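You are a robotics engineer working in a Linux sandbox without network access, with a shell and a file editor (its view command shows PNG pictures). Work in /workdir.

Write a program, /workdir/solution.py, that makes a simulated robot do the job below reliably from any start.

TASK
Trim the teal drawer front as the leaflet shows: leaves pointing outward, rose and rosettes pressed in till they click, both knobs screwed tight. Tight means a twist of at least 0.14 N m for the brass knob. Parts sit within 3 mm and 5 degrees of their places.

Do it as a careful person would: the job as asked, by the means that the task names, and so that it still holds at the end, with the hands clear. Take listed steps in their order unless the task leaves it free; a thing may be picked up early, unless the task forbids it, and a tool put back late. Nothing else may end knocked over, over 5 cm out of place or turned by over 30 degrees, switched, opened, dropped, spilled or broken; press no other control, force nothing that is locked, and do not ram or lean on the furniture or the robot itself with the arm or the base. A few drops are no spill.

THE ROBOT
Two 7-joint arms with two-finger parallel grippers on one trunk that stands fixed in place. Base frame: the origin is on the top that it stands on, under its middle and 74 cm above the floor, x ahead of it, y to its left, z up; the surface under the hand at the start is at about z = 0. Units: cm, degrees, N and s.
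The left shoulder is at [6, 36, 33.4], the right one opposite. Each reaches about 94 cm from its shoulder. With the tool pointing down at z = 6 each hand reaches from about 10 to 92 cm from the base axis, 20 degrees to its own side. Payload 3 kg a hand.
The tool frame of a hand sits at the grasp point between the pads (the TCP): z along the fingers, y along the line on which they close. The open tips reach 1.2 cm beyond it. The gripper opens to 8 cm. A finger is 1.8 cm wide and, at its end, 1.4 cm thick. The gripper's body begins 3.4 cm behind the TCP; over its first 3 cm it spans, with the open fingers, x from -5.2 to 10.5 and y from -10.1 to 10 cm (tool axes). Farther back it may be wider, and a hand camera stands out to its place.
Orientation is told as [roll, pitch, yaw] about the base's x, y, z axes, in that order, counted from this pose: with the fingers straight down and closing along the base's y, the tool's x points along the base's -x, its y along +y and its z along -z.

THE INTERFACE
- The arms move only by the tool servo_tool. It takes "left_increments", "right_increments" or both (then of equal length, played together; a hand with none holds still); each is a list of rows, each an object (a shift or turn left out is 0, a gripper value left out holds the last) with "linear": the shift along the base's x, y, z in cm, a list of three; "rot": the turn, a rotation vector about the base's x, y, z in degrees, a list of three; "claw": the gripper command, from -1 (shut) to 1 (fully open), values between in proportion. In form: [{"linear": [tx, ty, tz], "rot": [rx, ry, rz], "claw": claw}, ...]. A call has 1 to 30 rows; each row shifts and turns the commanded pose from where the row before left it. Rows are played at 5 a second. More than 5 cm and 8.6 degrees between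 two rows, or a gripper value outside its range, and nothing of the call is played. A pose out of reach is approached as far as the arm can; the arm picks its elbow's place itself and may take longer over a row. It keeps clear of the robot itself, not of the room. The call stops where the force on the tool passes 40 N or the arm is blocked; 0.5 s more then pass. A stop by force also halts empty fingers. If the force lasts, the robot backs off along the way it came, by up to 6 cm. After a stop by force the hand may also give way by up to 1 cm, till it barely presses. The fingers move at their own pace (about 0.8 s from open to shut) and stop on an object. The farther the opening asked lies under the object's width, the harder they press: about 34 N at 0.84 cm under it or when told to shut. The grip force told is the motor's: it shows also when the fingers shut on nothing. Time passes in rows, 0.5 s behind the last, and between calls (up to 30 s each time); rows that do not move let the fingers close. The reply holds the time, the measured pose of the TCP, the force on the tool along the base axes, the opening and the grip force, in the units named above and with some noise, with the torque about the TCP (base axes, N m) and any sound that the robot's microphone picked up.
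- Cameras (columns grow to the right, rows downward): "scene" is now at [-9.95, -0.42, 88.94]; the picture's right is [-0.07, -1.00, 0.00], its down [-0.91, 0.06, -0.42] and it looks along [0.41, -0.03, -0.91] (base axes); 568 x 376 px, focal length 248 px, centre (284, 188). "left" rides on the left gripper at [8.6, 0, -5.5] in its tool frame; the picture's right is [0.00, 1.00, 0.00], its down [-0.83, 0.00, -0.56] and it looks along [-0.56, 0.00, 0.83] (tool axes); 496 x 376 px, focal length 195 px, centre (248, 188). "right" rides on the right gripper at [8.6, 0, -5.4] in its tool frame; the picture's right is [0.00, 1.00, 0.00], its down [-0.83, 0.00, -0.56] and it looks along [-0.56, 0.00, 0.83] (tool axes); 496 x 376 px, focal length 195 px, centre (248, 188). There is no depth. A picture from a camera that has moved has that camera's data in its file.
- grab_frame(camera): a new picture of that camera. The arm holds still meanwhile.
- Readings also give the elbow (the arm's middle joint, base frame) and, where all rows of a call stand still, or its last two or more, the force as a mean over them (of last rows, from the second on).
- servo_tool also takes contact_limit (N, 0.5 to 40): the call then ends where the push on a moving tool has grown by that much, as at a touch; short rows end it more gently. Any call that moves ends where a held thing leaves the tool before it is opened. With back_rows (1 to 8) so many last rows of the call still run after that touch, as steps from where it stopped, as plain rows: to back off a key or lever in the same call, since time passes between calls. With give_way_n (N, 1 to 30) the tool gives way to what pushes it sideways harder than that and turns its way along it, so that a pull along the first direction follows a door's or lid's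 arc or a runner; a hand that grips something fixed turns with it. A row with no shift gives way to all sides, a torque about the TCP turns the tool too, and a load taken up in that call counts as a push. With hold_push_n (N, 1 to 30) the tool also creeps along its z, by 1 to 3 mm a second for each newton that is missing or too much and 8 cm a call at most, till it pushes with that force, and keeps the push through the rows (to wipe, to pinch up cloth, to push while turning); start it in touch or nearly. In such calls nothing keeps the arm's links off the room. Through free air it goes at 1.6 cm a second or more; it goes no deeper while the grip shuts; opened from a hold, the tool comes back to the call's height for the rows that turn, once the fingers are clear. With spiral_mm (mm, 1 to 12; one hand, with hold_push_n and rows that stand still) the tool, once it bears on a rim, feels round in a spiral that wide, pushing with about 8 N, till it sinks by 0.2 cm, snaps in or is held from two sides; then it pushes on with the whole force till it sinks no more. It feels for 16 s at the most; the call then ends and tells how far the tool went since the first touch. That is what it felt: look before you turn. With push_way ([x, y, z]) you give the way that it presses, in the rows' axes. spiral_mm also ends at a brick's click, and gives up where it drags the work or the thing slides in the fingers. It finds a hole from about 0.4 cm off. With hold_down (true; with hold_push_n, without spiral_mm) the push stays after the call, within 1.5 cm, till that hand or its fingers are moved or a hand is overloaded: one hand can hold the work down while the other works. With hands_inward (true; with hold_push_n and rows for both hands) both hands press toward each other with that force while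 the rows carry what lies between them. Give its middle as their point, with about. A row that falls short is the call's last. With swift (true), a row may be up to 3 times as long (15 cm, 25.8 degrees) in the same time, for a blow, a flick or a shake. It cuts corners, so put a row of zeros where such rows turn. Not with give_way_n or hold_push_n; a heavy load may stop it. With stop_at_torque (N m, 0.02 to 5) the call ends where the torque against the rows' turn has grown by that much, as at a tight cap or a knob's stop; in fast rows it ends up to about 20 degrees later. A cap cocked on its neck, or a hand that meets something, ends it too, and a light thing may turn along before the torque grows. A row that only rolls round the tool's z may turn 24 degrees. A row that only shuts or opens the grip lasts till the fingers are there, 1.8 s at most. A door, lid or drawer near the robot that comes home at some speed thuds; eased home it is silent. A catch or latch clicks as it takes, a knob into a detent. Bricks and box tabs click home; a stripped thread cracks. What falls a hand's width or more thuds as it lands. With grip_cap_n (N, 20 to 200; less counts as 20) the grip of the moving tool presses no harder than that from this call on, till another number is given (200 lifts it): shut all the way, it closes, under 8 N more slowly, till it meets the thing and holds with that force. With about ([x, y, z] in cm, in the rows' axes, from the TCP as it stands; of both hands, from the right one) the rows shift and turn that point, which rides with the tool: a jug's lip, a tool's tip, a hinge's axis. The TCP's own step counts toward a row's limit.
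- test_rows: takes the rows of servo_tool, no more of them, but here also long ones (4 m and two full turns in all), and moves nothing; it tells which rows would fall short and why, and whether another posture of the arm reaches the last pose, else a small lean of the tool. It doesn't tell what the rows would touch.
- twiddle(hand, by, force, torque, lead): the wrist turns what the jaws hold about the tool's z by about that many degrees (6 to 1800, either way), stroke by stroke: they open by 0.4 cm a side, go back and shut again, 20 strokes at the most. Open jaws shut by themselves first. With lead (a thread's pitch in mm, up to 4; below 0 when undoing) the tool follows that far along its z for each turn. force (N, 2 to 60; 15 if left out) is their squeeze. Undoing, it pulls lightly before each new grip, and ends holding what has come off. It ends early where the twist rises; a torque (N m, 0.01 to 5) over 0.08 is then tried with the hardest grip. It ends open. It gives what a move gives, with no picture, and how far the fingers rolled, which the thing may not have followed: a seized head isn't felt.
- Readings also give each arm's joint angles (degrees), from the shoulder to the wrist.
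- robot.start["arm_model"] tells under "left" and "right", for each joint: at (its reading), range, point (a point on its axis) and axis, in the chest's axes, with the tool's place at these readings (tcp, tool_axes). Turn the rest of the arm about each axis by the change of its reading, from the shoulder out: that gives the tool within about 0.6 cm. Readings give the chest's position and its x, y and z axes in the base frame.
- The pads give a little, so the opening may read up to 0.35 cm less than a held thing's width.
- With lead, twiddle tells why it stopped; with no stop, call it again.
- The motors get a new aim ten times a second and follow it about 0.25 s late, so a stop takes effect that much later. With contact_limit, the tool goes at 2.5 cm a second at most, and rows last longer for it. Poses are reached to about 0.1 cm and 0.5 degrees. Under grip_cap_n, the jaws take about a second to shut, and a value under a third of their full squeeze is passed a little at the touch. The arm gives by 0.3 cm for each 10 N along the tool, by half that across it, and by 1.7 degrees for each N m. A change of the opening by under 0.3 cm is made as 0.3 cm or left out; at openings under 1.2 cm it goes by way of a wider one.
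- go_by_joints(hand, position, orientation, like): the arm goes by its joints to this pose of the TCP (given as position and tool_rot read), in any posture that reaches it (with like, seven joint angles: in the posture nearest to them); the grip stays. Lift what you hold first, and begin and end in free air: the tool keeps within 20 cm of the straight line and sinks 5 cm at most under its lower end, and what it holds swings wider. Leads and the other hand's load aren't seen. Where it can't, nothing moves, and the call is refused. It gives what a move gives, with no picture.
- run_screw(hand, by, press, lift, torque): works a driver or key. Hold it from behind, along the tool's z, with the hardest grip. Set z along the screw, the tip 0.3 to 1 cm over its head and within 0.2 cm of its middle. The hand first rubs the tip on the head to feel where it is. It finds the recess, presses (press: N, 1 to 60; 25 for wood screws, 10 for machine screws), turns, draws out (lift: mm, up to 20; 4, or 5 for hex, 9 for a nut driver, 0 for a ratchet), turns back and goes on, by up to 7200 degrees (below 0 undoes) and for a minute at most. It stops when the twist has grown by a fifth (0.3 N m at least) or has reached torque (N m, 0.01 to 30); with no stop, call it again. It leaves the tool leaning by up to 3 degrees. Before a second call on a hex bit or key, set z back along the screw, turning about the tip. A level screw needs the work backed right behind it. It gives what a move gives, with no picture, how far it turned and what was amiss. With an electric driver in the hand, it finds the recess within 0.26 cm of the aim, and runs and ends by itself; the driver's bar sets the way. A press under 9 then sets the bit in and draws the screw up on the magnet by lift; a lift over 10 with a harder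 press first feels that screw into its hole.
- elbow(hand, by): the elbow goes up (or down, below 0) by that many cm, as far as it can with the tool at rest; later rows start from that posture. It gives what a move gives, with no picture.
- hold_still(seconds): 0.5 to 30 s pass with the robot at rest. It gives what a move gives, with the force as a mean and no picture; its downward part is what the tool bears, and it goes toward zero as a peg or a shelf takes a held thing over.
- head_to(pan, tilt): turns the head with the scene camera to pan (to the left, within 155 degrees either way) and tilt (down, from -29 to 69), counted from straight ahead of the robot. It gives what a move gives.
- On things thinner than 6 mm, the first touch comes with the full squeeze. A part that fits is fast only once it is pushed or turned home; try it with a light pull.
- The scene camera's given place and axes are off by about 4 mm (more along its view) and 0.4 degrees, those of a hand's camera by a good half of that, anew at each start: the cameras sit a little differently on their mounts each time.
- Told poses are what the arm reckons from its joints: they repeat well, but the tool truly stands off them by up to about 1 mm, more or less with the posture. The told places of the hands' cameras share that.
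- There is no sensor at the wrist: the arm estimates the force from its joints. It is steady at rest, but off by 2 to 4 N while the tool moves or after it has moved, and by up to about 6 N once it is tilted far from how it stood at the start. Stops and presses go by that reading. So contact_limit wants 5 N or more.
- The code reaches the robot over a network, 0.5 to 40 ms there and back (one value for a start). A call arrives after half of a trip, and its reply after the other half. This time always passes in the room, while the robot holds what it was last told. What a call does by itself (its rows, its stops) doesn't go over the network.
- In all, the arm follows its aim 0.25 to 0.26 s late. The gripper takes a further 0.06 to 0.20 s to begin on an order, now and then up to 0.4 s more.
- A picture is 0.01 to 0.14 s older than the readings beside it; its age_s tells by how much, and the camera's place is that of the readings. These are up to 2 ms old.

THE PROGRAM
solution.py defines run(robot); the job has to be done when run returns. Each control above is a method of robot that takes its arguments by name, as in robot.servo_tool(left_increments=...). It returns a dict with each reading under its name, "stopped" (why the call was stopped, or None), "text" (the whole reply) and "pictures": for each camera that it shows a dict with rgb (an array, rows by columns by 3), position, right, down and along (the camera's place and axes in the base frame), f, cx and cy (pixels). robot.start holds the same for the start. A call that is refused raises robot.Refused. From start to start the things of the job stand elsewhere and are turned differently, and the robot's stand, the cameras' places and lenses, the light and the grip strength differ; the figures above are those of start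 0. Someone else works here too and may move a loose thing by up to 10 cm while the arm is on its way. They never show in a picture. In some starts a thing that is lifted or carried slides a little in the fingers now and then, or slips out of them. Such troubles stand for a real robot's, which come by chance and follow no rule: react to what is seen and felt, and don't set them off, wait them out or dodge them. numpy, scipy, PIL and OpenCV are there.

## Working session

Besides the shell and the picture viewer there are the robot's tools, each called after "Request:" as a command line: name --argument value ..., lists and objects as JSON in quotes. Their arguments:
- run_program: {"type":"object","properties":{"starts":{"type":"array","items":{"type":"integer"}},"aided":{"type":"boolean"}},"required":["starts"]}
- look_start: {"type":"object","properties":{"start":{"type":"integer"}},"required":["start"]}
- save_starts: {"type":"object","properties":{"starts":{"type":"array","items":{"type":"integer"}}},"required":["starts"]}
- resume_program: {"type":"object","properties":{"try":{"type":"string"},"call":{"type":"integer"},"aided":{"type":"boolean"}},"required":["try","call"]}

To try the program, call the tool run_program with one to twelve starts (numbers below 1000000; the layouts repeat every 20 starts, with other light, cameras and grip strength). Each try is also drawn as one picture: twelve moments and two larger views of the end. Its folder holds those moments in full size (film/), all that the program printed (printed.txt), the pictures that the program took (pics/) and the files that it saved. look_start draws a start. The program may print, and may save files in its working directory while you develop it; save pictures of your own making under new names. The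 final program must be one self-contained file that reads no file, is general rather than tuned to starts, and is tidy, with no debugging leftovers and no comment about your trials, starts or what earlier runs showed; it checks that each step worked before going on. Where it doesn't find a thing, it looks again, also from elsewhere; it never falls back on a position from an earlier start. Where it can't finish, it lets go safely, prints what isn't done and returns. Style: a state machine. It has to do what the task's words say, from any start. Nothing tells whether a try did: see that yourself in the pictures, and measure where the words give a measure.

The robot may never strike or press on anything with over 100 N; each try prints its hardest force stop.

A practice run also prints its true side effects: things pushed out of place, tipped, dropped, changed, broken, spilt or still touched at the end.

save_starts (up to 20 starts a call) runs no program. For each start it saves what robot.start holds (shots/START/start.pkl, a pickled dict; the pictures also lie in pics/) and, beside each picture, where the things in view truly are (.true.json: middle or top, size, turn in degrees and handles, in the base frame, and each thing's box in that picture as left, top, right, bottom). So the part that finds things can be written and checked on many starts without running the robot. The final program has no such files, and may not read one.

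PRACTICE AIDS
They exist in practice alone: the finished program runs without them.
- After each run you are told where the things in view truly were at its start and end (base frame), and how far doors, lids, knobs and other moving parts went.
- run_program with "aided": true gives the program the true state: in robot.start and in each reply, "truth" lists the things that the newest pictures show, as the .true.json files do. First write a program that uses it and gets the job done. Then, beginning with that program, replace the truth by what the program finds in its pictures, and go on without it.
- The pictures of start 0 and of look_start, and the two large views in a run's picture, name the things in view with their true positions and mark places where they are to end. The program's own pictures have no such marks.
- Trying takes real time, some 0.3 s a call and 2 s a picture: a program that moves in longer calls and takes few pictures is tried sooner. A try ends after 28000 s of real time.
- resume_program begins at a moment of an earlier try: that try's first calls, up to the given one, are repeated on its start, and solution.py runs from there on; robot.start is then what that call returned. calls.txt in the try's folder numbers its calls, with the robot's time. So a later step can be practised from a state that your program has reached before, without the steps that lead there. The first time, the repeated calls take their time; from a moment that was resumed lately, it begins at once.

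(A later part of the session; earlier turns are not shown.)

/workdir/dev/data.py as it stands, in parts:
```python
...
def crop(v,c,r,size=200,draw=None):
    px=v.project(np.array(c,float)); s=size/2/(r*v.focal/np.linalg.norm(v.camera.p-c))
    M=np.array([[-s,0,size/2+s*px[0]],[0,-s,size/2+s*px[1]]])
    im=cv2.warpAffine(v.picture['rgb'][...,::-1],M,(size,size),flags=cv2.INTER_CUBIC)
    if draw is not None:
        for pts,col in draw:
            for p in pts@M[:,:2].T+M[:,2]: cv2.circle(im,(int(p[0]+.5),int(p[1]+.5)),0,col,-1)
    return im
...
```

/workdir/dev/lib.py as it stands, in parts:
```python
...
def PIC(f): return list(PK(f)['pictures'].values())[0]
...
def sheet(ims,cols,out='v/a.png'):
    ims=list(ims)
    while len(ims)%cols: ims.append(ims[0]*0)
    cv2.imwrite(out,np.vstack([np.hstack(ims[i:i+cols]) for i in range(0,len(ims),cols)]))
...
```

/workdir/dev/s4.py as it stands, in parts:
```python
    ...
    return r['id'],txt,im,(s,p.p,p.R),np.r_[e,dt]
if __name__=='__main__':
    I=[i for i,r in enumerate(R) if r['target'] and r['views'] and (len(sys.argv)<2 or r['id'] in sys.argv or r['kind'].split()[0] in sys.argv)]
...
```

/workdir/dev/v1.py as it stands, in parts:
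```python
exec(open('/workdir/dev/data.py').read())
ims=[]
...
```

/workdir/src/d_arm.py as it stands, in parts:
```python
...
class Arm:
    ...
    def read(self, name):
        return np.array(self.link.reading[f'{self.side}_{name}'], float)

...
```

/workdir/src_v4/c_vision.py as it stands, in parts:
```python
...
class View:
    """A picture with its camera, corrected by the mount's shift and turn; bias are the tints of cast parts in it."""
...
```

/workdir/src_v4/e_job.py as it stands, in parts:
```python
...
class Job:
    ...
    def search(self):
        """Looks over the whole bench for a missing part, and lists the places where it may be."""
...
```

Request:
run_program --starts '[20,21,22,23,24,25,26,27]' --aided true

```text
start 20: the program ran to its end; ended at 2211 s after 1177 calls; force stops 2, the hardest at 40 N; side effects: none; picture: runs/021_start20/film.png
truly, at the start (base frame, cm): long beaded moulding middle [28.5, 36.0, 3.0], turned 0.0 degrees; long beaded moulding middle [28.5, 31.0, 3.0], turned 0.0 degrees; short beaded moulding middle [24.5, 26.0, 3.0], turned 0.0 degrees; short beaded moulding middle [24.5, 21.0, 3.0], turned 0.0 degrees; cast leaf middle [35.4, 26.0, 2.9], turned 0.0 degrees; cast leaf middle [35.4, 21.0, 2.9], turned 0.0 degrees; small cast rosette middle [20.5, -26.5, 3.3], turned -90.0 degrees; small cast rosette middle [20.5, -33.5, 3.3], turned -90.0 degrees; small cast rosette middle [28.0, -26.5, 3.3], turned -90.0 degrees; large cast rose middle [28.0, -33.5, 3.6], turned -90.0 degrees; brass knob middle [35.5, -26.5, 3.9], turned -90.0 degrees; brass knob middle [35.5, -33.5, 3.9], turned -90.0 degrees; drawer front leaflet middle [61.5, -2.8, 13.3], turned -90.0 degrees; trim carrying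 board middle [32.5, -2.5, 1.4], turned -90.0 degrees; drawer front middle [26.0, -2.5, 2.4], turned -90.0 degrees
truly, at the end (base frame, cm): long beaded moulding middle [24.1, 17.3, 2.4], turned 0.0 degrees; long beaded moulding middle [32.0, -2.6, 3.6], turned -90.0 degrees; short beaded moulding middle [25.9, -12.6, 3.6], turned 1.0 degrees; short beaded moulding middle [25.9, 7.4, 3.6], turned -180.0 degrees; cast leaf middle [25.9, 2.8, 3.5], turned 91.0 degrees; cast leaf middle [26.0, -8.0, 3.5], turned -90.0 degrees; small cast rosette middle [19.9, 7.4, 3.9], turned -135.0 degrees; small cast rosette middle [17.7, -22.5, 3.0], turned 168.0 degrees; small cast rosette middle [19.9, -12.6, 3.9], turned -135.0 degrees; small cast rosette middle [31.9, 7.4, 3.9], turned 161.0 degrees; large cast rose middle [25.9, -2.6, 4.2], turned 12.0 degrees; brass knob middle [32.1, -16.3, 4.6], turned 16.0 degrees; brass knob middle [35.5, -33.6, 3.9], turned -145.0 degrees
carry: dev drop
carry: dev drop
carry: dev drop
carry: dev drop
carry: dev drop
choose: no hand can take the rosette to its place
carry: dev drop
grasp: the fingers met something above the long moulding
grasp: the fingers met something above the long moulding
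grasp: the fingers met something above the long moulding
grasp: the fingers met something above the long moulding
grasp: the fingers met something above the long moulding
grasp: the fingers met something above the long moulding
grasp: the fingers met something above the long moulding
grasp: the fingers met something above the long moulding
carry: dev drop
carry: dev drop
carry: dev drop
grasp: the fingers missed the knob
carry: dev drop
Not done: the rosette at [6.0, -10.0] cm from the middle of the front.
Not done: the long moulding at [-6.0, 0.0] cm from the middle of the front.

start 21: the program ran to its end; ended at 1986 s after 1120 calls; force stops 1, the hardest at 40 N; side effects: none; picture: runs/021_start21/film.png
truly, at the start (base frame, cm): long beaded moulding middle [28.5, 31.0, 3.0], turned 0.0 degrees; long beaded moulding middle [28.5, 26.0, 3.0], turned 0.0 degrees; short beaded moulding middle [24.5, 21.0, 3.0], turned 0.0 degrees; short beaded moulding middle [24.5, 16.0, 3.0], turned 0.0 degrees; cast leaf middle [35.3, 21.0, 2.9], turned 0.0 degrees; cast leaf middle [35.3, 16.0, 2.9], turned 0.0 degrees; small cast rosette middle [20.5, -31.5, 3.3], turned -90.0 degrees; small cast rosette middle [28.0, -31.5, 3.3], turned -90.0 degrees; large cast rose middle [28.0, -38.5, 3.6], turned -90.0 degrees; brass knob middle [35.5, -31.5, 3.9], turned -90.0 degrees; brass knob middle [35.5, -38.5, 3.9], turned -90.0 degrees; drawer front leaflet middle [61.0, -7.5, 13.3], turned -90.0 degrees; trim carrying board middle [32.5, -7.5, 1.4], turned -90.0 degrees
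truly, at the end (base frame, cm): long beaded moulding middle [32.1, -7.5, 3.6], turned 90.0 degrees; long beaded moulding middle [20.1, -7.5, 3.6], turned -90.0 degrees; short beaded moulding middle [26.1, 2.5, 3.6], turned -180.0 degrees; short beaded moulding middle [26.1, -17.5, 3.6], turned 0.0 degrees; cast leaf middle [26.2, 11.9, 2.9], turned -164.0 degrees; cast leaf middle [26.1, -12.9, 3.5], turned -90.0 degrees; small cast rosette middle [20.1, -17.5, 3.9], turned -90.0 degrees; small cast rosette middle [32.1, -17.5, 3.9], turned -90.0 degrees; small cast rosette middle [32.1, 2.5, 3.9], turned -89.0 degrees; small cast rosette middle [20.1, 2.5, 3.9], turned -43.0 degrees; large cast rose middle [26.1, -7.5, 4.2], turned -89.0 degrees; brass knob middle [27.6, -28.3, 3.7], turned 127.0 degrees; brass knob middle [35.5, -38.5, 3.9], turned -90.0 degrees
carry: dev drop
carry: dev drop
grasp: the fingers met something above the leaf
grasp: the fingers met something above the leaf
grasp: the fingers met something above the leaf
grasp: the fingers met something above the leaf
grasp: the fingers met something above the leaf
grasp: the fingers met something above the leaf
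grasp: the fingers met something above the leaf
grasp: the fingers met something above the leaf
carry: dev drop
carry: dev drop
carry: dev drop
carry: dev drop
carry: dev drop
carry: dev drop
carry: dev drop
Not done: the leaf at [0.0, 5.6] cm from the middle of the front.

start 22: the program ran to its end; ended at 1572 s after 827 calls; force stops 0; side effects: none; picture: runs/021_start22/film.png
truly, at the start (base frame, cm): long beaded moulding middle [33.5, 36.0, 3.0], turned 0.0 degrees; long beaded moulding middle [33.5, 31.0, 3.0], turned 0.0 degrees; short beaded moulding middle [29.5, 26.0, 3.0], turned 0.0 degrees; short beaded moulding middle [29.5, 21.0, 3.0], turned 0.0 degrees; cast leaf middle [40.3, 26.0, 2.9], turned 0.0 degrees; cast leaf middle [40.3, 21.0, 2.9], turned 0.0 degrees; small cast rosette middle [25.5, -26.5, 3.3], turned -90.0 degrees; small cast rosette middle [25.5, -33.5, 3.3], turned -90.0 degrees; small cast rosette middle [25.5, -40.5, 3.3], turned -90.0 degrees; small cast rosette middle [33.0, -26.5, 3.3], turned -90.0 degrees; large cast rose middle [33.0, -33.5, 3.6], turned -90.0 degrees; brass knob middle [40.5, -26.5, 3.9], turned -90.0 degrees; brass knob middle [40.5, -33.5, 3.9], turned -90.0 degrees; drawer front leaflet middle [66.4, -0.3, 13.3], turned -90.0 degrees; trim carrying board middle [37.5, -2.5, 1.4], turned -90.0 degrees; drawer front middle [31.0, -2.5, 2.4], turned -90.0 degrees
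truly, at the end (base frame, cm): long beaded moulding middle [25.0, -2.5, 3.6], turned -90.0 degrees; long beaded moulding middle [37.0, -2.6, 3.6], turned -90.0 degrees; short beaded moulding middle [31.0, -12.5, 3.6], turned 179.0 degrees; short beaded moulding middle [30.5, 17.5, 2.4], turned 0.0 degrees; cast leaf middle [31.0, -8.0, 3.5], turned -90.0 degrees; cast leaf middle [31.0, 2.9, 3.5], turned 90.0 degrees; small cast rosette middle [24.9, -12.5, 3.9], turned -90.0 degrees; small cast rosette middle [37.0, 7.5, 3.9], turned -90.0 degrees; small cast rosette middle [36.9, -12.5, 3.9], turned -90.0 degrees; small cast rosette middle [25.0, 7.5, 3.9], turned -90.0 degrees; large cast rose middle [31.0, -2.5, 4.2], turned -90.0 degrees; brass knob middle [34.5, -1.1, 4.6], turned -22.0 degrees; brass knob middle [30.9, -17.7, 5.1], turned -91.0 degrees
carry: dev drop
carry: dev drop
carry: dev drop
carry: dev drop
choose: no hand can take the short moulding to its place
carry: dev drop
grasp: the fingers met something above the knob
grasp: the fingers met something above the knob
grasp: the fingers met something above the knob
grasp: the fingers missed the knob
grasp: the fingers met something above the knob
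grasp: the fingers met something above the knob
grasp: the fingers met something above the knob
grasp: the fingers met something above the knob
Not done: the short moulding at [0.0, 10.0] cm from the middle of the front.
Not done: the knob at [0.0, 15.2] cm from the middle of the front.

start 23: the program ran to its end; ended at 1758 s after 1005 calls; force stops 0; side effects: none; picture: runs/021_start23/film.png
truly, at the start (base frame, cm): long beaded moulding middle [28.5, 41.0, 3.0], turned 0.0 degrees; long beaded moulding middle [28.5, 36.0, 3.0], turned 0.0 degrees; short beaded moulding middle [24.5, 31.0, 3.0], turned 0.0 degrees; short beaded moulding middle [24.5, 26.0, 3.0], turned 0.0 degrees; cast leaf middle [35.3, 31.0, 2.9], turned 0.0 degrees; cast leaf middle [35.3, 26.0, 2.9], turned 0.0 degrees; small cast rosette middle [20.5, -21.5, 3.3], turned -90.0 degrees; small cast rosette middle [20.5, -28.5, 3.3], turned -90.0 degrees; small cast rosette middle [20.5, -35.5, 3.3], turned -90.0 degrees; small cast rosette middle [28.0, -21.5, 3.3], turned -90.0 degrees; large cast rose middle [28.0, -28.5, 3.6], turned -90.0 degrees; brass knob middle [35.5, -21.5, 3.9], turned -90.0 degrees; brass knob middle [35.5, -28.5, 3.9], turned -90.0 degrees; drawer front leaflet middle [61.4, 1.4, 13.3], turned -91.0 degrees; trim carrying board middle [32.5, 2.5, 1.4], turned -90.0 degrees; drawer front middle [26.0, 2.5, 2.4], turned -90.0 degrees
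truly, at the end (base frame, cm): long beaded moulding middle [32.0, 2.5, 3.6], turned -89.0 degrees; long beaded moulding middle [20.0, 2.4, 3.6], turned -90.0 degrees; short beaded moulding middle [24.8, 22.5, 2.4], turned 0.0 degrees; short beaded moulding middle [26.0, -7.5, 3.6], turned 1.0 degrees; cast leaf middle [26.0, 7.9, 3.5], turned 90.0 degrees; cast leaf middle [26.1, -2.9, 3.5], turned -90.0 degrees; small cast rosette middle [20.1, -7.5, 3.9], turned -80.0 degrees; small cast rosette middle [31.9, 12.5, 3.9], turned -91.0 degrees; small cast rosette middle [32.1, -7.5, 3.9], turned -90.0 degrees; small cast rosette middle [19.9, 12.5, 3.9], turned 166.0 degrees; large cast rose middle [26.0, 2.5, 4.2], turned 74.0 degrees; brass knob middle [35.6, -21.5, 3.9], turned 2.0 degrees; brass knob middle [43.6, -8.6, 2.8], turned -3.0 degrees
carry: dev drop
carry: dev drop
grasp: the fingers met something above the leaf
grasp: the fingers met something above the leaf
grasp: the fingers met something above the leaf
carry: dev drop
carry: dev drop
hand_over: the right arm does not reach [40. -1. 22.]
carry: dev drop
carry: dev drop
carry: dev drop
choose: no hand can take the short moulding to its place
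carry: dev drop
carry: dev drop
Not done: the short moulding at [0.0, 10.0] cm from the middle of the front.

start 24: the program ran to its end; ended at 1307 s after 769 calls; force stops 0; side effects: none; picture: runs/021_start24/film.png
truly, at the start (base frame, cm): long beaded moulding middle [33.5, 46.0, 3.0], turned 0.0 degrees; long beaded moulding middle [33.5, 41.0, 3.0], turned 0.0 degrees; short beaded moulding middle [29.5, 36.0, 3.0], turned 0.0 degrees; short beaded moulding middle [29.5, 31.0, 3.0], turned 0.0 degrees; cast leaf middle [40.3, 36.0, 2.9], turned 0.0 degrees; cast leaf middle [40.3, 31.0, 2.9], turned 0.0 degrees; small cast rosette middle [25.5, -16.5, 3.3], turned -90.0 degrees; small cast rosette middle [25.5, -23.5, 3.3], turned -90.0 degrees; small cast rosette middle [25.5, -30.5, 3.3], turned -90.0 degrees; small cast rosette middle [33.0, -16.5, 3.3], turned -90.0 degrees; large cast rose middle [33.0, -23.5, 3.6], turned -90.0 degrees; brass knob middle [40.5, -16.5, 3.9], turned -90.0 degrees; brass knob middle [40.5, -23.5, 3.9], turned -90.0 degrees; drawer front leaflet middle [66.0, 7.5, 13.3], turned -90.0 degrees; trim carrying board middle [37.5, 7.5, 1.4], turned -90.0 degrees; drawer front middle [31.0, 7.5, 2.4], turned -90.0 degrees
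truly, at the end (base frame, cm): long beaded moulding middle [37.0, 7.6, 3.6], turned -90.0 degrees; long beaded moulding middle [25.0, 7.6, 3.6], turned 90.0 degrees; short beaded moulding middle [31.0, 17.6, 3.6], turned 179.0 degrees; short beaded moulding middle [30.9, -2.4, 3.6], turned 0.0 degrees; cast leaf middle [31.0, 13.0, 3.5], turned 90.0 degrees; cast leaf middle [31.0, 2.1, 3.5], turned -90.0 degrees; small cast rosette middle [37.0, 17.5, 3.9], turned -90.0 degrees; small cast rosette middle [24.9, -2.4, 3.9], turned -90.0 degrees; small cast rosette middle [36.9, -2.5, 3.9], turned -90.0 degrees; small cast rosette middle [25.0, 17.6, 3.9], turned -49.0 degrees; large cast rose middle [31.0, 7.5, 4.2], turned -123.0 degrees; brass knob middle [40.5, -16.4, 3.9], turned 104.0 degrees; brass knob middle [30.2, -14.9, 4.0], turned -100.0 degrees
carry: dev drop
carry: dev drop
carry: dev drop
carry: dev drop
carry: dev drop
carry: dev drop
carry: dev drop

start 25: the program ran to its end; ended at 1588 s after 917 calls; force stops 2, the hardest at 40 N; side effects: none; picture: runs/021_start25/film.png
truly, at the start (base frame, cm): long beaded moulding middle [33.5, 41.0, 3.0], turned 0.0 degrees; long beaded moulding middle [33.5, 36.0, 3.0], turned 0.0 degrees; short beaded moulding middle [29.5, 31.0, 3.0], turned 0.0 degrees; short beaded moulding middle [29.5, 26.0, 3.0], turned 0.0 degrees; cast leaf middle [40.3, 31.0, 2.9], turned 0.0 degrees; cast leaf middle [40.3, 26.0, 2.9], turned 0.0 degrees; small cast rosette middle [25.5, -21.5, 3.3], turned -90.0 degrees; small cast rosette middle [25.5, -28.5, 3.3], turned -90.0 degrees; small cast rosette middle [25.5, -35.5, 3.3], turned -90.0 degrees; small cast rosette middle [33.0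, -21.5, 3.3], turned -90.0 degrees; large cast rose middle [33.0, -28.5, 3.6], turned -90.0 degrees; brass knob middle [40.5, -21.5, 3.9], turned -90.0 degrees; brass knob middle [40.5, -28.5, 3.9], turned -90.0 degrees; drawer front leaflet middle [66.0, 2.5, 13.3], turned -90.0 degrees; trim carrying board middle [37.5, 2.5, 1.4], turned -90.0 degrees
truly, at the end (base frame, cm): long beaded moulding middle [37.0, 2.4, 3.6], turned -90.0 degrees; long beaded moulding middle [25.1, 2.4, 3.6], turned -90.0 degrees; short beaded moulding middle [31.1, -7.6, 3.6], turned 0.0 degrees; short beaded moulding middle [31.1, 12.4, 3.6], turned 180.0 degrees; cast leaf middle [31.1, 7.9, 3.5], turned 91.0 degrees; cast leaf middle [31.0, -3.0, 3.5], turned -90.0 degrees; small cast rosette middle [25.0, 12.4, 3.9], turned -91.0 degrees; small cast rosette middle [37.0, 12.4, 3.9], turned 43.0 degrees; small cast rosette middle [37.1, -7.6, 3.9], turned -90.0 degrees; small cast rosette middle [25.1, -7.6, 3.9], turned 10.0 degrees; large cast rose middle [31.1, 2.4, 4.2], turned -90.0 degrees; brass knob middle [40.6, -21.5, 3.9], turned -13.0 degrees; brass knob middle [49.0, -30.8, 2.8], turned -142.0 degrees
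carry: dev drop
carry: dev drop
lift: the rosette does not come up
recover: the part slipped out of the right hand
carry: dev drop
carry: dev drop
lift: the part slipped out of the right hand
carry: dev drop
carry: dev drop
carry: dev drop
carry: dev drop

start 26: the program ran to its end; ended at 1301 s after 780 calls; force stops 1, the hardest at 40 N; side effects: none; picture: runs/021_start26/film.png
truly, at the start (base frame, cm): long beaded moulding middle [33.5, 31.0, 3.0], turned 0.0 degrees; long beaded moulding middle [33.5, 26.0, 3.0], turned 0.0 degrees; short beaded moulding middle [29.5, 21.0, 3.0], turned 0.0 degrees; short beaded moulding middle [29.5, 16.0, 3.0], turned 0.0 degrees; cast leaf middle [40.3, 21.0, 2.9], turned 0.0 degrees; cast leaf middle [40.3, 16.0, 2.9], turned 0.0 degrees; small cast rosette middle [25.5, -31.5, 3.3], turned -90.0 degrees; small cast rosette middle [25.5, -38.5, 3.3], turned -90.0 degrees; small cast rosette middle [33.0, -31.5, 3.3], turned -90.0 degrees; large cast rose middle [33.0, -38.5, 3.6], turned -90.0 degrees; brass knob middle [40.5, -31.5, 3.9], turned -90.0 degrees; brass knob middle [40.5, -38.5, 3.9], turned -90.0 degrees; drawer front leaflet middle [66.0, -7.5, 13.3], turned -90.0 degrees; trim carrying board middle [37.5, -7.5, 1.4], turned -90.0 degrees
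truly, at the end (base frame, cm): long beaded moulding middle [25.0, -7.4, 3.6], turned 90.0 degrees; long beaded moulding middle [37.0, -7.5, 3.6], turned 90.0 degrees; short beaded moulding middle [29.9, 1.1, 4.1], turned 28.0 degrees; short beaded moulding middle [31.0, -17.4, 3.6], turned 0.0 degrees; cast leaf middle [30.9, -12.9, 3.5], turned -90.0 degrees; cast leaf middle [31.0, -2.0, 3.5], turned 90.0 degrees; small cast rosette middle [25.0, -17.4, 3.9], turned -90.0 degrees; small cast rosette middle [37.0, -17.4, 3.9], turned -90.0 degrees; small cast rosette middle [36.9, 2.6, 3.9], turned -95.0 degrees; small cast rosette middle [24.9, 2.6, 3.9], turned -90.0 degrees; large cast rose middle [30.9, -7.4, 4.2], turned -52.0 degrees; brass knob middle [55.4, -17.9, 2.7], turned 144.0 degrees; brass knob middle [40.5, -38.5, 3.9], turned -90.0 degrees
carry: dev drop
carry: dev drop
carry: the part slipped out of the right hand
grasp: the fingers met something above the long moulding
grasp: the fingers met something above the long moulding
grasp: the fingers met something above the long moulding
grasp: the fingers missed the long moulding
carry: dev drop
grasp: the fingers missed the long moulding
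carry: dev drop
choose: no hand can take the short moulding to its place
carry: dev drop
choose: no hand can take the knob to its place
Not done: the short moulding at [0.0, 10.0] cm from the middle of the front.
Not done: the knob at [0.0, -15.2] cm from the middle of the front.

start 27: the program ran to its end; ended at 1642 s after 955 calls; force stops 0; side effects: none; picture: runs/021_start27/film.png
truly, at the start (base frame, cm): long beaded moulding middle [33.5, 36.0, 3.0], turned 0.0 degrees; long beaded moulding middle [33.5, 31.0, 3.0], turned 0.0 degrees; short beaded moulding middle [29.5, 26.0, 3.0], turned 0.0 degrees; short beaded moulding middle [29.5, 21.0, 3.0], turned 0.0 degrees; cast leaf middle [40.3, 26.0, 2.9], turned 0.0 degrees; cast leaf middle [40.3, 21.0, 2.9], turned 0.0 degrees; small cast rosette middle [25.5, -26.5, 3.3], turned -90.0 degrees; small cast rosette middle [25.5, -33.5, 3.3], turned -90.0 degrees; small cast rosette middle [25.5, -40.5, 3.3], turned -90.0 degrees; small cast rosette middle [33.0, -26.5, 3.3], turned -90.0 degrees; large cast rose middle [33.0, -33.5, 3.6], turned -90.0 degrees; brass knob middle [40.5, -26.5, 3.9], turned -90.0 degrees; brass knob middle [40.5, -33.5, 3.9], turned -90.0 degrees; drawer front leaflet middle [66.0, -2.5, 13.3], turned -90.0 degrees; trim carrying board middle [37.5, -2.5, 1.4], turned -90.0 degrees; drawer front middle [31.0, -2.5, 2.4], turned -90.0 degrees
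truly, at the end (base frame, cm): long beaded moulding middle [37.0, -2.4, 3.6], turned -90.0 degrees; long beaded moulding middle [25.0, -2.4, 3.6], turned -90.0 degrees; short beaded moulding middle [31.0, -12.4, 3.6], turned 0.0 degrees; short beaded moulding middle [31.0, 7.5, 3.6], turned 180.0 degrees; cast leaf middle [31.0, -7.9, 3.5], turned -90.0 degrees; cast leaf middle [30.9, 3.0, 3.5], turned 90.0 degrees; small cast rosette middle [24.9, -12.5, 3.9], turned -42.0 degrees; small cast rosette middle [37.0, 7.5, 3.9], turned -90.0 degrees; small cast rosette middle [36.9, -12.5, 3.9], turned -90.0 degrees; small cast rosette middle [25.0, 7.5, 3.9], turned -90.0 degrees; large cast rose middle [31.0, -2.5, 4.2], turned -90.0 degrees; brass knob middle [40.4, -26.5, 3.9], turned -91.0 degrees; brass knob middle [47.7, -33.0, 3.6], turned -62.0 degrees
carry: dev drop
carry: dev drop
carry: dev drop
carry: dev drop
carry: dev drop
lift: the part slipped out of the left hand
carry: dev drop
carry: dev drop
lift: the part slipped out of the right hand
carry: dev drop
carry: dev drop
```

```bash
cd /workdir && cat > dev/ep.py <<'E'
import sys,re,glob
for d in sorted(glob.glob('/workdir/runs/'+sys.argv[1])):
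    print('==',d.split('/')[-1]); on=False; last=''; n=0
    for l in open(d+'/log.txt'):
        l=l.rstrip()
        m=re.match(r'(\d+) ',l)
        if m: n=int(m.group(1))
        out=None
        if l.startswith('DROP'): on=True; out='\n[%d] '%n+l
        elif l.startswith('TROUBLE'):
            w=l.split(None,3); t=w[1]+':'+w[3][9:52]
            if 'dev drop' in l: continue
            out=(' !' if on else '\n[%d] REAL %s !'%(n,w[2]))+t+'@%d'%n; on=True
        elif not on: continue
        elif l.startswith('EXAMINED'):
            m=re.match(r"EXAMINED (\d) \[\(([-\d.]+), (\[.*?\]), (\d+)\)",l); t=re.search(r"TRUTH', (\[.*?\]), [-\d.]+, (\d+)",l)
            if m and t:
                e=[round(a-b,1) for a,b in zip(eval(m.group(3)),eval(t.group(1)))]
                out=' | ex%s s%s t%s/%s e%s'%(m.group(1),m.group(2),m.group(4),t.group(2),','.join('%g'%x for x in e))
            else: out=' | ex '+l[9:30]
        elif l.startswith('COST'): last=l[5:]
        elif l.startswith('PLAN'):
            m=re.search(r"lean (-?\d+) w ([\d.]+) second (None|\([\d.]+)",l)
            out=' > %s c%s %s l%s w%s%s'%('seat' if ' seat' in l else 'tray',last,l.split()[2][0],m.group(1),m.group(2),'' if m.group(3)=='None' else ' R'+m.group(3)[1:]); seat=' seat' in l
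        elif l.startswith(('HELD','LIFTED')):
            m=re.match(r"(\w+) \[(.*?)\] (-?\d+) (\d+) \('TRUTH', (\[.*?\]), ([-\d.]+), (\d+)",l)
            if m: out=' %s t%s/%s e%s'%(m.group(1)[0],m.group(4),m.group(7),','.join('%g'%round(float(a)-b,1) for a,b in zip(m.group(2).split(),eval(m.group(5)))))
        elif l.startswith('FEEL'):
            out=' F'+l[5:]
            if abs(float(l[5:]))<=.25: on=False; out+=' OK'
        if out: print(out,end='')
    print()
E
python3 dev/ep.py '021_start2[0-3]'
```

```text
== 021_start20

[52] DROP rose [1.4 0.1 8.3] | ex4 s1.42 t21/21 e-0,-0,-0.1 > tray c6.2 l l10 w4.6 H t0/2 e0,-0,-0 F0.05 OK
[140] DROP leaf [ 4.6 -2.5  7.3] | ex4 s1.45 t34/39 e-0.1,0,0 > tray c8.7 r l-30 w4.9 H t0/6 e-0.1,-0.1,0.1 F-0.03 OK
[220] DROP leaf [ 9.9 19.3  8.1] | ex4 s1.4 t36/39 e-0.1,-0.1,0 > tray c11.4 l l-37 w4.9 H t0/3 e-0,0,0 F-0.0 OK
[308] DROP rosette [  1.8 -15.    7.6] | ex4 s1.19 t90/93 e-0.1,-0,-0 > seat c31.7 l l8 w3.0 F0.05 OK
[374] DROP rosette [ -5.2 -18.3   7.6] | ex4 s1.28 t75/80 e-0.1,0,-0 > seat c65.9 r l15 w3.0 F0.02 OK
[499] REAL rosette5 !choose:no hand can take the rosette to its place')@499 > seat c0.4 r l0 w1.4
[516] DROP long moulding [-1.7 25.2  8.3] | ex4 s0.97 t135/130 e-0.1,0.1,0.1 > tray c25.1 l l0 w1.63 R1.4 !grasp:the fingers met something above the long mo@547 | ex4 s0.95 t135/130 e-0,0.1,0.2 > tray c25.0 r l0 w1.63 R1.4 !grasp:the fingers met something above the long mo@584 | ex4 s0.97 t135/130 e-0.1,0.1,0.2 > tray c25.2 r l0 w1.63 R1.4 !grasp:the fingers met something above the long mo@620 | ex4 s0.97 t135/130 e-0.1,0.1,0.1 > tray c25.1 l l0 w1.63 R1.4 !grasp:the fingers met something above the long mo@651 | ex3 s1.02 t135/130 e-0.1,0.1,0.2 > tray c23.8 r l0 w1.63 R1.4 !grasp:the fingers met something above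 the long mo@686 | ex4 s0.9 t152/130 e-0.1,0.3,-0.1 > tray c23.0 r l0 w1.66 R1.4 !grasp:the fingers met something above the long mo@720 | ex4 s0.96 t135/130 e-0.1,0.1,0.1 > tray c25.5 l l0 w1.63 R1.4 !grasp:the fingers met something above the long mo@751 | ex4 s0.96 t135/130 e-0,0.1,0.2 > tray c25.4 l l0 w1.63 R1.4 !grasp:the fingers met something above the long mo@782 > seat c0.6 r l0 w1.4 F-0.04 OK
[828] DROP short moulding [ 0.2 -4.3  8.2] | ex4 s0.97 t102/105 e-0,-0,-0.1 > tray c9.8 l l-20 w1.48 R1.4 L t102/90 e-0.1,0.1,0 H t0/11 e0,0,0.2 F-0.07 OK
[928] DROP short moulding [5.2 7.  7.6] | ex4 s1.14 t127/130 e-0.1,0.1,0 > tray c9.1 l l0 w1.58 R1.4 L t127/132 e-0.1,0.1,-0.1 H t0/4 e-0.2,0,0.1 F-0.06 OK
[1030] DROP knob [  8.5 -22.4   8.3] | ex4 s0.5 t124/119 e-0.1,0.1,-0.1 > tray c12.4 r l0 w3.0 R3.0 !grasp:the fingers missed the knob')@1073 | ex4 s0.51 t124/121 e-0.1,0,-0 > tray c11.1 l l0 w3.0 R3.0 L t124/121 e-0,-0,-0.1 H t0/3 e0,0.1,0 F0.03 OK
[1160] DROP knob [  1.8 -15.5   9.2]
== 021_start21

[84] DROP leaf [ 6.7 12.3  8.4] | ex4 s1.4 t178/180 e-0,0.1,-0 > tray c9.2 l l0 w2.3 R4.9 L t178/179 e0.1,0.1,0 H t0/3 e-0.1,0.1,0.1 F-0.0 OK
[182] DROP leaf [ 4.7 22.1  6.9] | ex4 s1.42 t28/28 e-0.1,-0,0.1 > tray c14.2 r l-20 w4.9 !grasp:the fingers met something above the leaf')@209 | ex4 s1.42 t26/28 e-0.1,0,0.1 > tray c15.8 l l-20 w4.9 !grasp:the fingers met something above the leaf')@237 | ex4 s1.41 t27/28 e-0.1,0,0.1 > tray c16.0 r l20 w4.9 !grasp:the fingers met something above the leaf')@265 | ex4 s1.43 t27/28 e-0.1,0,0.1 > tray c16.2 l l20 w4.9 !grasp:the fingers met something above the leaf')@292 | ex4 s1.44 t27/28 e-0,0,0.1 > tray c16.6 r l-20 w4.9 !grasp:the fingers met something above the leaf')@321 | ex4 s1.43 t26/28 e-0.1,0,0.1 > tray c18.9 l l-20 w4.9 !grasp:the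 fingers met something above the leaf')@349 | ex4 s1.41 t27/28 e-0.1,0,0.1 > tray c18.8 r l20 w4.9 !grasp:the fingers met something above the leaf')@377 | ex4 s1.43 t26/28 e-0.1,-0,0.1 > tray c18.2 l l20 w4.9 !grasp:the fingers met something above the leaf')@403 > seat c0.4 l l0 w3.0
[421] DROP rosette [-1.8 -8.4  8.1] | ex4 s1.44 t29/31 e-0.1,0.1,-0 > tray c6.5 l l20 w3.0 H t0/1 e0.1,0,0.1 F0.01 OK
[601] DROP long moulding [ 3.2 30.   7.6] | ex4 s0.9 t99/99 e-0.3,0.1,-0 > tray c10.0 r l10 w1.36 R1.4 L t98/98 e-0.2,0.2,-0 H t0/0 e0.1,0,0 F-0.03 OK
[717] DROP long moulding [ 7.  35.6  7.3] | ex4 s0.96 t120/130 e-0,0.1,0 > tray c9.3 r l0 w1.58 R1.4 L t120/129 e-0.1,0,-0 H t0/3 e0.1,-0,0.1 F0.01 OK
[835] DROP short moulding [ 0.3 11.1  7.7] | ex4 s1.17 t89/90 e-0.1,0,0 > tray c10.3 r l0 w1.36 R1.4 L t89/90 e-0.1,0.1,0 H t0/1 e0,0,0.1 F-0.0 OK
[946] DROP short moulding [ 1.4 13.6  7.4] | ex4 s1.17 t126/130 e-0,0.1,0 > tray c10.8 l l20 w1.58 R1.4 L t126/132 e-0.1,0,-0.1 H t0/5 e-0,0,0.1 F-0.01 OK
[1046] DROP knob [  8.1 -12.4   8.9] | ex4 s0.52 t1/0 e-0,0.1,-0.2 > tray c4.2 l l0 w3.0 H t0/1 e-0.1,0,-0.1 F0.02 OK
[1100] DROP knob [  5.9 -21.    8.3]
== 021_start22

[81] DROP leaf [11.8 16.5  7.6] | ex4 s1.57 t1/0 e-0.2,0,0.1 > seat c0.9 l l0 w2.3 H t1/1 e0,0.2,0.1 F-0.06 OK
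[293] DROP long moulding [-6.2 -0.5  7.6] | ex4 s1.18 t89/90 e-0,-0,-0.1 > tray c10.3 l l0 w1.36 R1.4 L t89/90 e0.1,0,-0.1 H t0/1 e-0,0,-0.1 F0.02 OK
[427] DROP short moulding [-1.7  9.2  7.8] | ex4 s1.21 t128/130 e-0.1,0,0 > tray c11.4 l l-10 w1.58 R1.4 L t128/139 e0,0,-0.1 H t0/7 e-0.1,0.1,0.2 F0.01 OK
[528] DROP short moulding [-3.  17.   7.9] | ex4 s1.22 t34/43 e-0.1,0,0.1 !choose:no hand can take the short moulding to its @552 > seat c0.1 r l0 w3.0
[568] DROP knob [4.5 0.8 8.7] | ex4 s0.4 t77/78 e0,0.1,0 > tray c18.4 l l-37 w3.0 !grasp:the fingers met something above the knob')@596 | ex4 s0.41 t77/78 e0,0.1,0 > tray c18.3 r l-44 w3.0 !grasp:the fingers met something above the knob')@625 | ex4 s0.4 t70/78 e-0.1,0,-0 > tray c17.2 l l20 w3.0 !grasp:the fingers met something above the knob')@650 | ex4 s0.39 t179/78 e0.2,-0.4,1.2 > tray c6.3 l l0 w3.0 R3.0 !grasp:the fingers missed the knob')@677 | ex4 s0.41 t76/78 e-0,0.1,-0 > tray c16.9 r l28 w3.0 !grasp:the fingers met something above the knob')@706 | ex4 s0.4 t76/78 e0,0,-0 > tray c19.6 l l-37 w3.0 !grasp:the fingers met something above the knob')@731 | ex4 s0.4 t76/78 e-0,0.1,-0 > tray c19.9 r l-44 w3.0 !grasp:the fingers met something above the knob')@761 | ex4 s0.37 t77/78 e0.3,0.1,0.1 | ex4 s0.39 t79/78 e-0.1,-0,-0 > tray c22.4 l l-44 w3.0 !grasp:the fingers met something above the knob')@798 > seat c0.1 l l0 w3.0
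== 021_start23

[52] DROP rose [  2.5 -18.    7.2] | ex4 s1.22 t135/135 e-0,-0.1,0 > tray c11.6 r l0 w4.6 R4.6 L t135/136 e-0,0,0 H t0/1 e0,0,0 F0.0 OK
[151] DROP leaf [4.7 8.9 7.7] | ex4 s1.33 t178/180 e0,-0.1,-0 > tray c16.6 l l-44 w2.3 R4.9 !grasp:the fingers met something above the leaf')@181 | ex4 s1.36 t178/180 e0,-0.1,-0.1 > tray c16.5 l l-20 w2.3 R4.9 !grasp:the fingers met something above the leaf')@208 | ex4 s1.34 t179/180 e0,-0.1,-0 > tray c16.8 r l-44 w2.3 R4.9 !grasp:the fingers met something above the leaf')@238 | ex4 s1.34 t179/180 e0,-0.1,-0 > tray c16.5 r l-20 w2.3 R4.9 L t178/180 e0.1,-0.2,-0.1 H t0/2 e-0,-0,-0 F-0.07 OK
[373] DROP rosette [-0.5 -5.2  7.1] | ex4 s0.98 t1/0 e0,0,0 > seat c0.4 r l0 w3.0 H t0/1 e-0,-0.1,0.1 F-0.01 OK
[437] DROP rosette [ -8.8 -20.9   8.3] | ex3 s1.49 t143/144 e-0.1,-0.1,-0 > tray c9.6 l l10 w3.0 R3.0 L t143/145 e-0,0,0 !hand_over:the right arm does not reach [40. -1. 22.]'@477 | ex3 s1.5 t147/144 e-0,-0,-0.1 > tray c9.8 l l0 w3.0 R3.0 L t146/144 e0,0,-0.1 H t0/2 e-0,0,0 F-0.01 OK
[668] DROP long moulding [ 0.1 24.5  8.4] | ex4 s1.14 t128/130 e-0,-0.1,0 > tray c9.3 l l0 w1.58 R1.4 L t127/130 e0,-0,-0 H t0/2 e0.1,-0,0.1 F-0.05 OK
[777] DROP long moulding [ 5.2 25.9  8.1] | ex4 s0.89 t0/0 e-0.1,-0.1,0 > seat c1.2 r l0 w1.4 H t0/1 e-0,0.1,0 F-0.03 OK
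[845] DROP short moulding [ 0.5 18.3  7.1] | ex4 s1.21 t41/43 e-0,-0.1,0.1 > seat c32.1 r l0 w1.4 F-0.06 OK
[897] REAL short9 !choose:no hand can take the short moulding to its @897 > seat c0.6 r l0 w3.0
[912] DROP knob [2.7 8.2 8.8] | ex4 s0.57 t180/180 e-0,-0,-0.1 > tray c6.4 r l0 w3.0 R3.0 L t180/179 e0,0,-0.1 H t0/1 e0,0,0.1 F-0.01 OK
[984] DROP knob [ 11.2 -22.1   9.7]
```

```bash
cd /workdir && python3 dev/ep.py '021_start2[4-7]'; grep -h -B1 "passed its limit" runs/021_start2*/log.txt | cut -c1-250
```

```text
== 021_start24

[51] DROP rose [  4.2 -19.5   7.8] | ex4 s1.34 t42/44 e0.1,-0.1,0 > tray c7.7 l l20 w4.6 H t0/2 e0.1,0,0.1 F0.07 OK
[127] DROP leaf [2.5 1.8 7.1] | ex4 s1.46 t38/42 e0.1,0.1,0.1 > tray c13.6 l l0 w4.9 H t0/4 e0,0,0 F-0.09 OK
[216] DROP leaf [ 9.7 13.3  7.2] | ex4 s1.19 t84/90 e0.2,-0.1,0 > tray c12.2 l l-10 w1.1 R4.9 L t84/92 e0.2,-0.1,0 H t0/8 e0,0,0.1 F-0.1 OK
[316] DROP rosette [-1.  -2.7  8.2] | ex4 s1.48 t179/180 e0.1,0,-0.1 > tray c6.4 r l0 w3.0 R3.0 L t179/179 e0,0.1,-0 H t0/1 e0.1,0,0 F0.04 OK
[570] DROP short moulding [0.2 1.7 7.5] | ex4 s0.81 t86/91 e0.2,-0,0 > tray c10.7 r l10 w1.36 R1.4 L t86/89 e0.1,0,-0 H t0/3 e0.1,0,0 F-0.06 OK
[694] DROP knob [ 6.1 -2.6  9.8] | ex4 s0.63 t78/78 e0.2,-0,0 > tray c8.0 r l28 w3.0 H t0/3 e0,-0.1,-0.1 F-0.01 OK
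[757] DROP knob [  6.7 -22.3   9.1]
== 021_start25

[77] DROP leaf [-0.3 -3.3  8.4] | ex4 s1.47 t179/180 e0,0,-0.1 > tray c9.1 l l0 w2.3 R4.9 L t179/180 e-0.1,0,-0.1 H t0/2 e-0.1,-0.2,0.6 F-0.07 OK
[205] DROP rosette [-2.5  8.4  7.7] | ex4 s1.48 t30/31 e-0.1,-0,-0.1 > tray c6.6 r l-20 w3.0 H t0/1 e-0.1,0,-0.1 F0.01 OK
[255] REAL rosette3 !lift:the rosette does not come up')@255 !recover:the part slipped out of the right hand')@256 | ex4 s1.34 t1/0 e-0.1,-0.1,-0.1 > seat c1.7 l l8 w3.0 F0.06 OK
[315] DROP rosette [ -2.7 -14.3   7.2] | ex4 s1.47 t29/31 e-0.1,-0.1,-0 > tray c5.8 l l28 w3.0 H t0/4 e-0.1,-0,0.2 F0.05 OK
[460] DROP long moulding [ 0.  26.1  7.8] | ex4 s0.99 t79/90 e-0.1,-0.2,-0 > tray c11.6 l l0 w1.36 R1.4 L t79/91 e-0.1,-0,-0.1 H t0/4 e-0.1,-0.1,0 F-0.03 OK
[536] REAL long7 !lift:the part slipped out of the right hand')@536 | ex4 s0.72 t105/90 e-0,-0.2,0.1 > tray c10.6 r l0 w1.5 R1.4 L t105/90 e-0,0,0.1 H t0/13 e0,-0.2,0.2 F-0.02 OK
[646] DROP long moulding [2.7 8.3 7.4] | ex4 s1.07 t169/170 e-0.1,-0.1,-0 > tray c8.5 r l0 w1.4 R1.4 L t169/169 e-0.1,-0.1,-0.2 H t0/1 e0.1,0,0.2 F-0.01 OK
[785] DROP short moulding [ 2.9 11.2  7.1] | ex4 s1.24 t0/0 e-0.1,-0,-0.1 > seat c1.1 r l0 w1.4 H t0/1 e-0.1,-0,-0.1 F-0.02 OK
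[841] DROP knob [ 9.2 -5.6  9.5] | ex4 s0.65 t78/78 e-0.1,-0.1,-0.1 > tray c8.1 l l-37 w3.0 H t0/2 e-0.1,-0.1,0.1 F0.01 OK
[903] DROP knob [  9.9 -26.7   8.3]
== 021_start26

[54] DROP rose [  3.2 -15.1   8.3] | ex4 s1.49 t1/0 e-0.1,-0.1,-0 > seat c0.4 l l0 w4.6 H t0/1 e-0,-0.2,-0 F0.02 OK
[138] DROP leaf [3.7 5.3 7.4] | ex4 s1.68 t0/0 e0,-0.1,0.1 > seat c0.7 r l0 w2.3 H t0/0 e-0,-0.1,0 F-0.05 OK
[346] REAL long7 !grasp:the fingers met something above the long mo@346 | ex4 s1.1 t179/180 e-0.1,-0.1,-0 > tray c12.8 l l0 w1.4 R1.4 !grasp:the fingers met something above the long mo@374 | ex4 s1.1 t179/180 e-0,-0.1,0 > tray c12.7 r l0 w1.4 R1.4 !grasp:the fingers met something above the long mo@405 | ex4 s1.11 t180/180 e-0,-0.1,-0 > tray c12.8 r l0 w1.4 R1.4 !grasp:the fingers missed the long moulding')@435 | ex4 s1.11 t179/180 e-0.1,-0.1,0 > tray c11.3 l l20 w1.4 R1.4 L t179/179 e-0,0,0 H t0/1 e0.1,-0,-0.1 F-0.02 OK
[537] DROP long moulding [ 8.6 13.3  7. ] | ex4 s1.04 t83/90 e-0.1,-0.1,-0 > tray c12.5 r l20 w1.36 R1.4 !grasp:the fingers missed the long moulding')@573 | ex4 s1.02 t84/90 e-0.1,-0,0 > tray c10.7 r l0 w1.36 R1.4 L t84/90 e-0.1,-0.1,0 H t0/4 e0,-0.1,0.3 F-0.04 OK
[682] DROP short moulding [3.5 8.1 7.3] | ex4 s1.17 t59/65 e0.1,-0.1,0 > seat c31.4 r l0 w1.4 F-0.03 OK
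[730] REAL short9 !choose:no hand can take the short moulding to its @730 > seat c0.1 r l0 w3.0
[744] DROP knob [ 7.4 -8.8  9. ] | ex3 s0.49 t77/86 e-0.2,-0.1,0.2 !choose:no hand can take the knob to its place')@766
== 021_start27

[82] DROP leaf [-0.3 -3.   8.4] | ex4 s1.55 t179/180 e0.1,0.1,-0.1 > tray c9.9 l l0 w4.9 R2.3 L t179/179 e-0.1,0.1,-0.1 H t0/1 e0.1,0,0.1 F0.01 OK
[226] DROP rosette [-3.2  8.3  7.5] | ex4 s1.5 t34/31 e-0.1,-0.1,-0.1 > tray c10.0 l l0 w3.0 H t0/7 e0,-0.1,-0.1 F-0.03 OK
[304] DROP rosette [ -2.8 -12.9   7.2] | ex4 s1.54 t29/32 e-0.1,-0.1,0 > tray c5.9 l l-30 w3.0 H t0/5 e-0.1,-0,0 F-0.02 OK
[444] DROP long moulding [ 0.  26.2  7.9] | ex4 s1.1 t120/130 e-0.1,-0.1,0 > tray c9.4 l l0 w1.58 R1.4 L t120/129 e-0,0,0 H t0/3 e0.1,0,0.2 F0.05 OK
[549] DROP long moulding [5.3 6.2 7.1] | ex4 s1.07 t88/90 e-0.1,-0.1,-0 > tray c9.9 l l0 w1.36 R1.4 !lift:the part slipped out of the left hand')@581 | ex4 s1.01 t130/130 e-0.1,-0,-0 > tray c9.9 r l-10 w1.59 R1.4 L t131/129 e-0,-0.1,-0 H t0/1 e-0,-0,0.1 F0.01 OK
[690] DROP short moulding [-0.1 15.7  8.4] | ex4 s1.2 t87/90 e-0.1,-0.1,-0.1 > tray c10.6 r l10 w1.36 R1.4 L t87/87 e0,-0.1,-0 H t0/1 e-0,-0,0.1 F0.01 OK
[792] DROP short moulding [ 2.8 11.2  7.2] | ex4 s1.25 t1/0 e-0.1,-0.1,-0 > seat c1.2 l l0 w1.4 H t0/1 e-0.1,-0.1,-0 F-0.04 OK
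[851] REAL knob11 !lift:the part slipped out of the right hand')@851 | ex4 s0.64 t0/0 e-0,-0.1,-0.1 > seat c0.1 r l0 w3.0
[882] DROP knob [  6.8 -19.4   9.3] | ex4 s0.47 t78/78 e-0.1,-0,-0.1 > tray c16.2 r l28 w3.0 H t0/2 e-0.1,0.1,0.1 F-0.01 OK
[940] DROP knob [ 10.4 -26.8   8.5]
490  936.2 servo r 31.83 7.45 4.66 | 0.0 -14.9 -119.7 F -4.2 -7.9 27.3 g 2.84 28.3  {'hold_push_n': 28, 'push_way': [0, 0, -1]} heard: snap
491  937.0 servo r 31.83 7.42 4.67 | 0.0 -14.9 -119.6 F 2.4 0.1 1.6 g 2.84 28.4   stops so far: 1, the hardest at 40 N | stopped in row 1 (right hand): the force on the tool passed its limit at 40 N (the readings are from after the stop); the command
--
1072 2042.3 servo r 27.63 -22.66 4.47 | 0.6 0.2 -41.3 F 1.0 -1.3 8.3 g 4.27 0.1  {'contact_limit': 10} stops so far: 2, the hardest at 40 N
1073 2043.2 servo r 27.64 -22.61 4.48 | 0.5 0.4 -41.7 F 1.0 0.4 -0.7 g 3.69 0.2   stops so far: 3, the hardest at 40 N | stopped in row 1 (right hand): the force on the tool passed its limit at 40 N (the readings are from after the stop); the command
--
INSERT [ 0.07 -0.03  0.1 ]
484  921.7 servo l 19.82 2.63 4.52 | 0.0 0.0 150.2 F 3.0 5.9 -0.8 g 2.86 28.9  {'hold_push_n': 28, 'push_way': [0, 0, -1]} heard: snap | stops so far: 1, the hardest at 40 N | stopped in row 3 (left hand): the force on the tool passed its limit at 40
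--
254  461.6 servo r 33.15 -21.32 4.18 | -0.3 8.0 89.8 F -2.4 -0.7 2.1 g 2.82 33.6   
255  463.8 servo r 33.18 -21.21 6.06 | -0.5 7.9 89.8 F -1.2 -2.4 0.3 g 0.64 0.0  {'contact_limit': 15} stops so far: 1, the hardest at 40 N | stopped in row 5 (right hand): the force on the tool passed its limit at 40 N (the readings are from after t
TROUBLE lift rosette3 Trouble('the rosette does not come up')
256  464.4 servo r 33.21 -21.27 5.88 | -0.3 8.0 89.8 F 0.7 0.7 1.1 g 0.0 25.4  {'contact_limit': 8} stops so far: 2, the hardest at 40 N | stopped in row 1 (right hand): the force on the tool passed its limit at 40 N (the readings are from after the 
--
235  370.2 servo l 25.11 -17.61 4.55 | 0.0 -0.1 150.0 F -1.5 1.2 3.8 g 2.85 28.3   
236  371.0 servo l 25.09 -17.57 4.55 | 0.0 -0.1 150.0 F -1.1 -1.0 0.6 g 3.58 0.1   stops so far: 1, the hardest at 40 N | stopped in row 1 (left hand): the force on the tool passed its limit at 40 N (the readings are from after the stop); the command
```

```bash
cd /workdir && export OMP_NUM_THREADS=1 OPENBLAS_NUM_THREADS=1 && cat > dev/v2.py <<'E'
exec(open('/workdir/dev/data.py').read())
import re
def views_at(run,n):
    """the examine pictures that follow call n, and the truth"""
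    pics=[]; k=0
    for l in open(f'/workdir/runs/{run}/log.txt'):
        m=re.match(r'(\d+) ',l)
        if m: k=int(m.group(1))
        if k<n: continue
        m=re.search(r'picture (p\d+_\w+)',l)
        if m: pics.append(m.group(1))
        if l.startswith('FOUND'): pics=[]
        if l.startswith('EXAMINED'):
            t=re.search(r"TRUTH', (\[.*?\])",l); return [f'/workdir/runs/{run}/{p}.pkl' for p in pics],np.array(eval(t.group(1)))
if __name__=='__main__':
    rows=[]
    for a in sys.argv[2:]:
        s,n=a.split(':'); f,c=views_at(sys.argv[1]+'_start'+s,int(n))
        ims=[crop(View(PIC(x)),c,6,200) for x in f[:3]]; ims+=[ims[0]*0]*(3-len(ims))
        cv2.putText(ims[0],a,(3,14),0,.5,(0,0,255),1); rows.append(np.hstack(ims))
    sheet(rows,2)
E
python3 dev/v2.py 021 20:308 20:374 20:516 21:182 22:528 22:568 23:151 26:346 26:682 26:744
```

```text
(no output)
```

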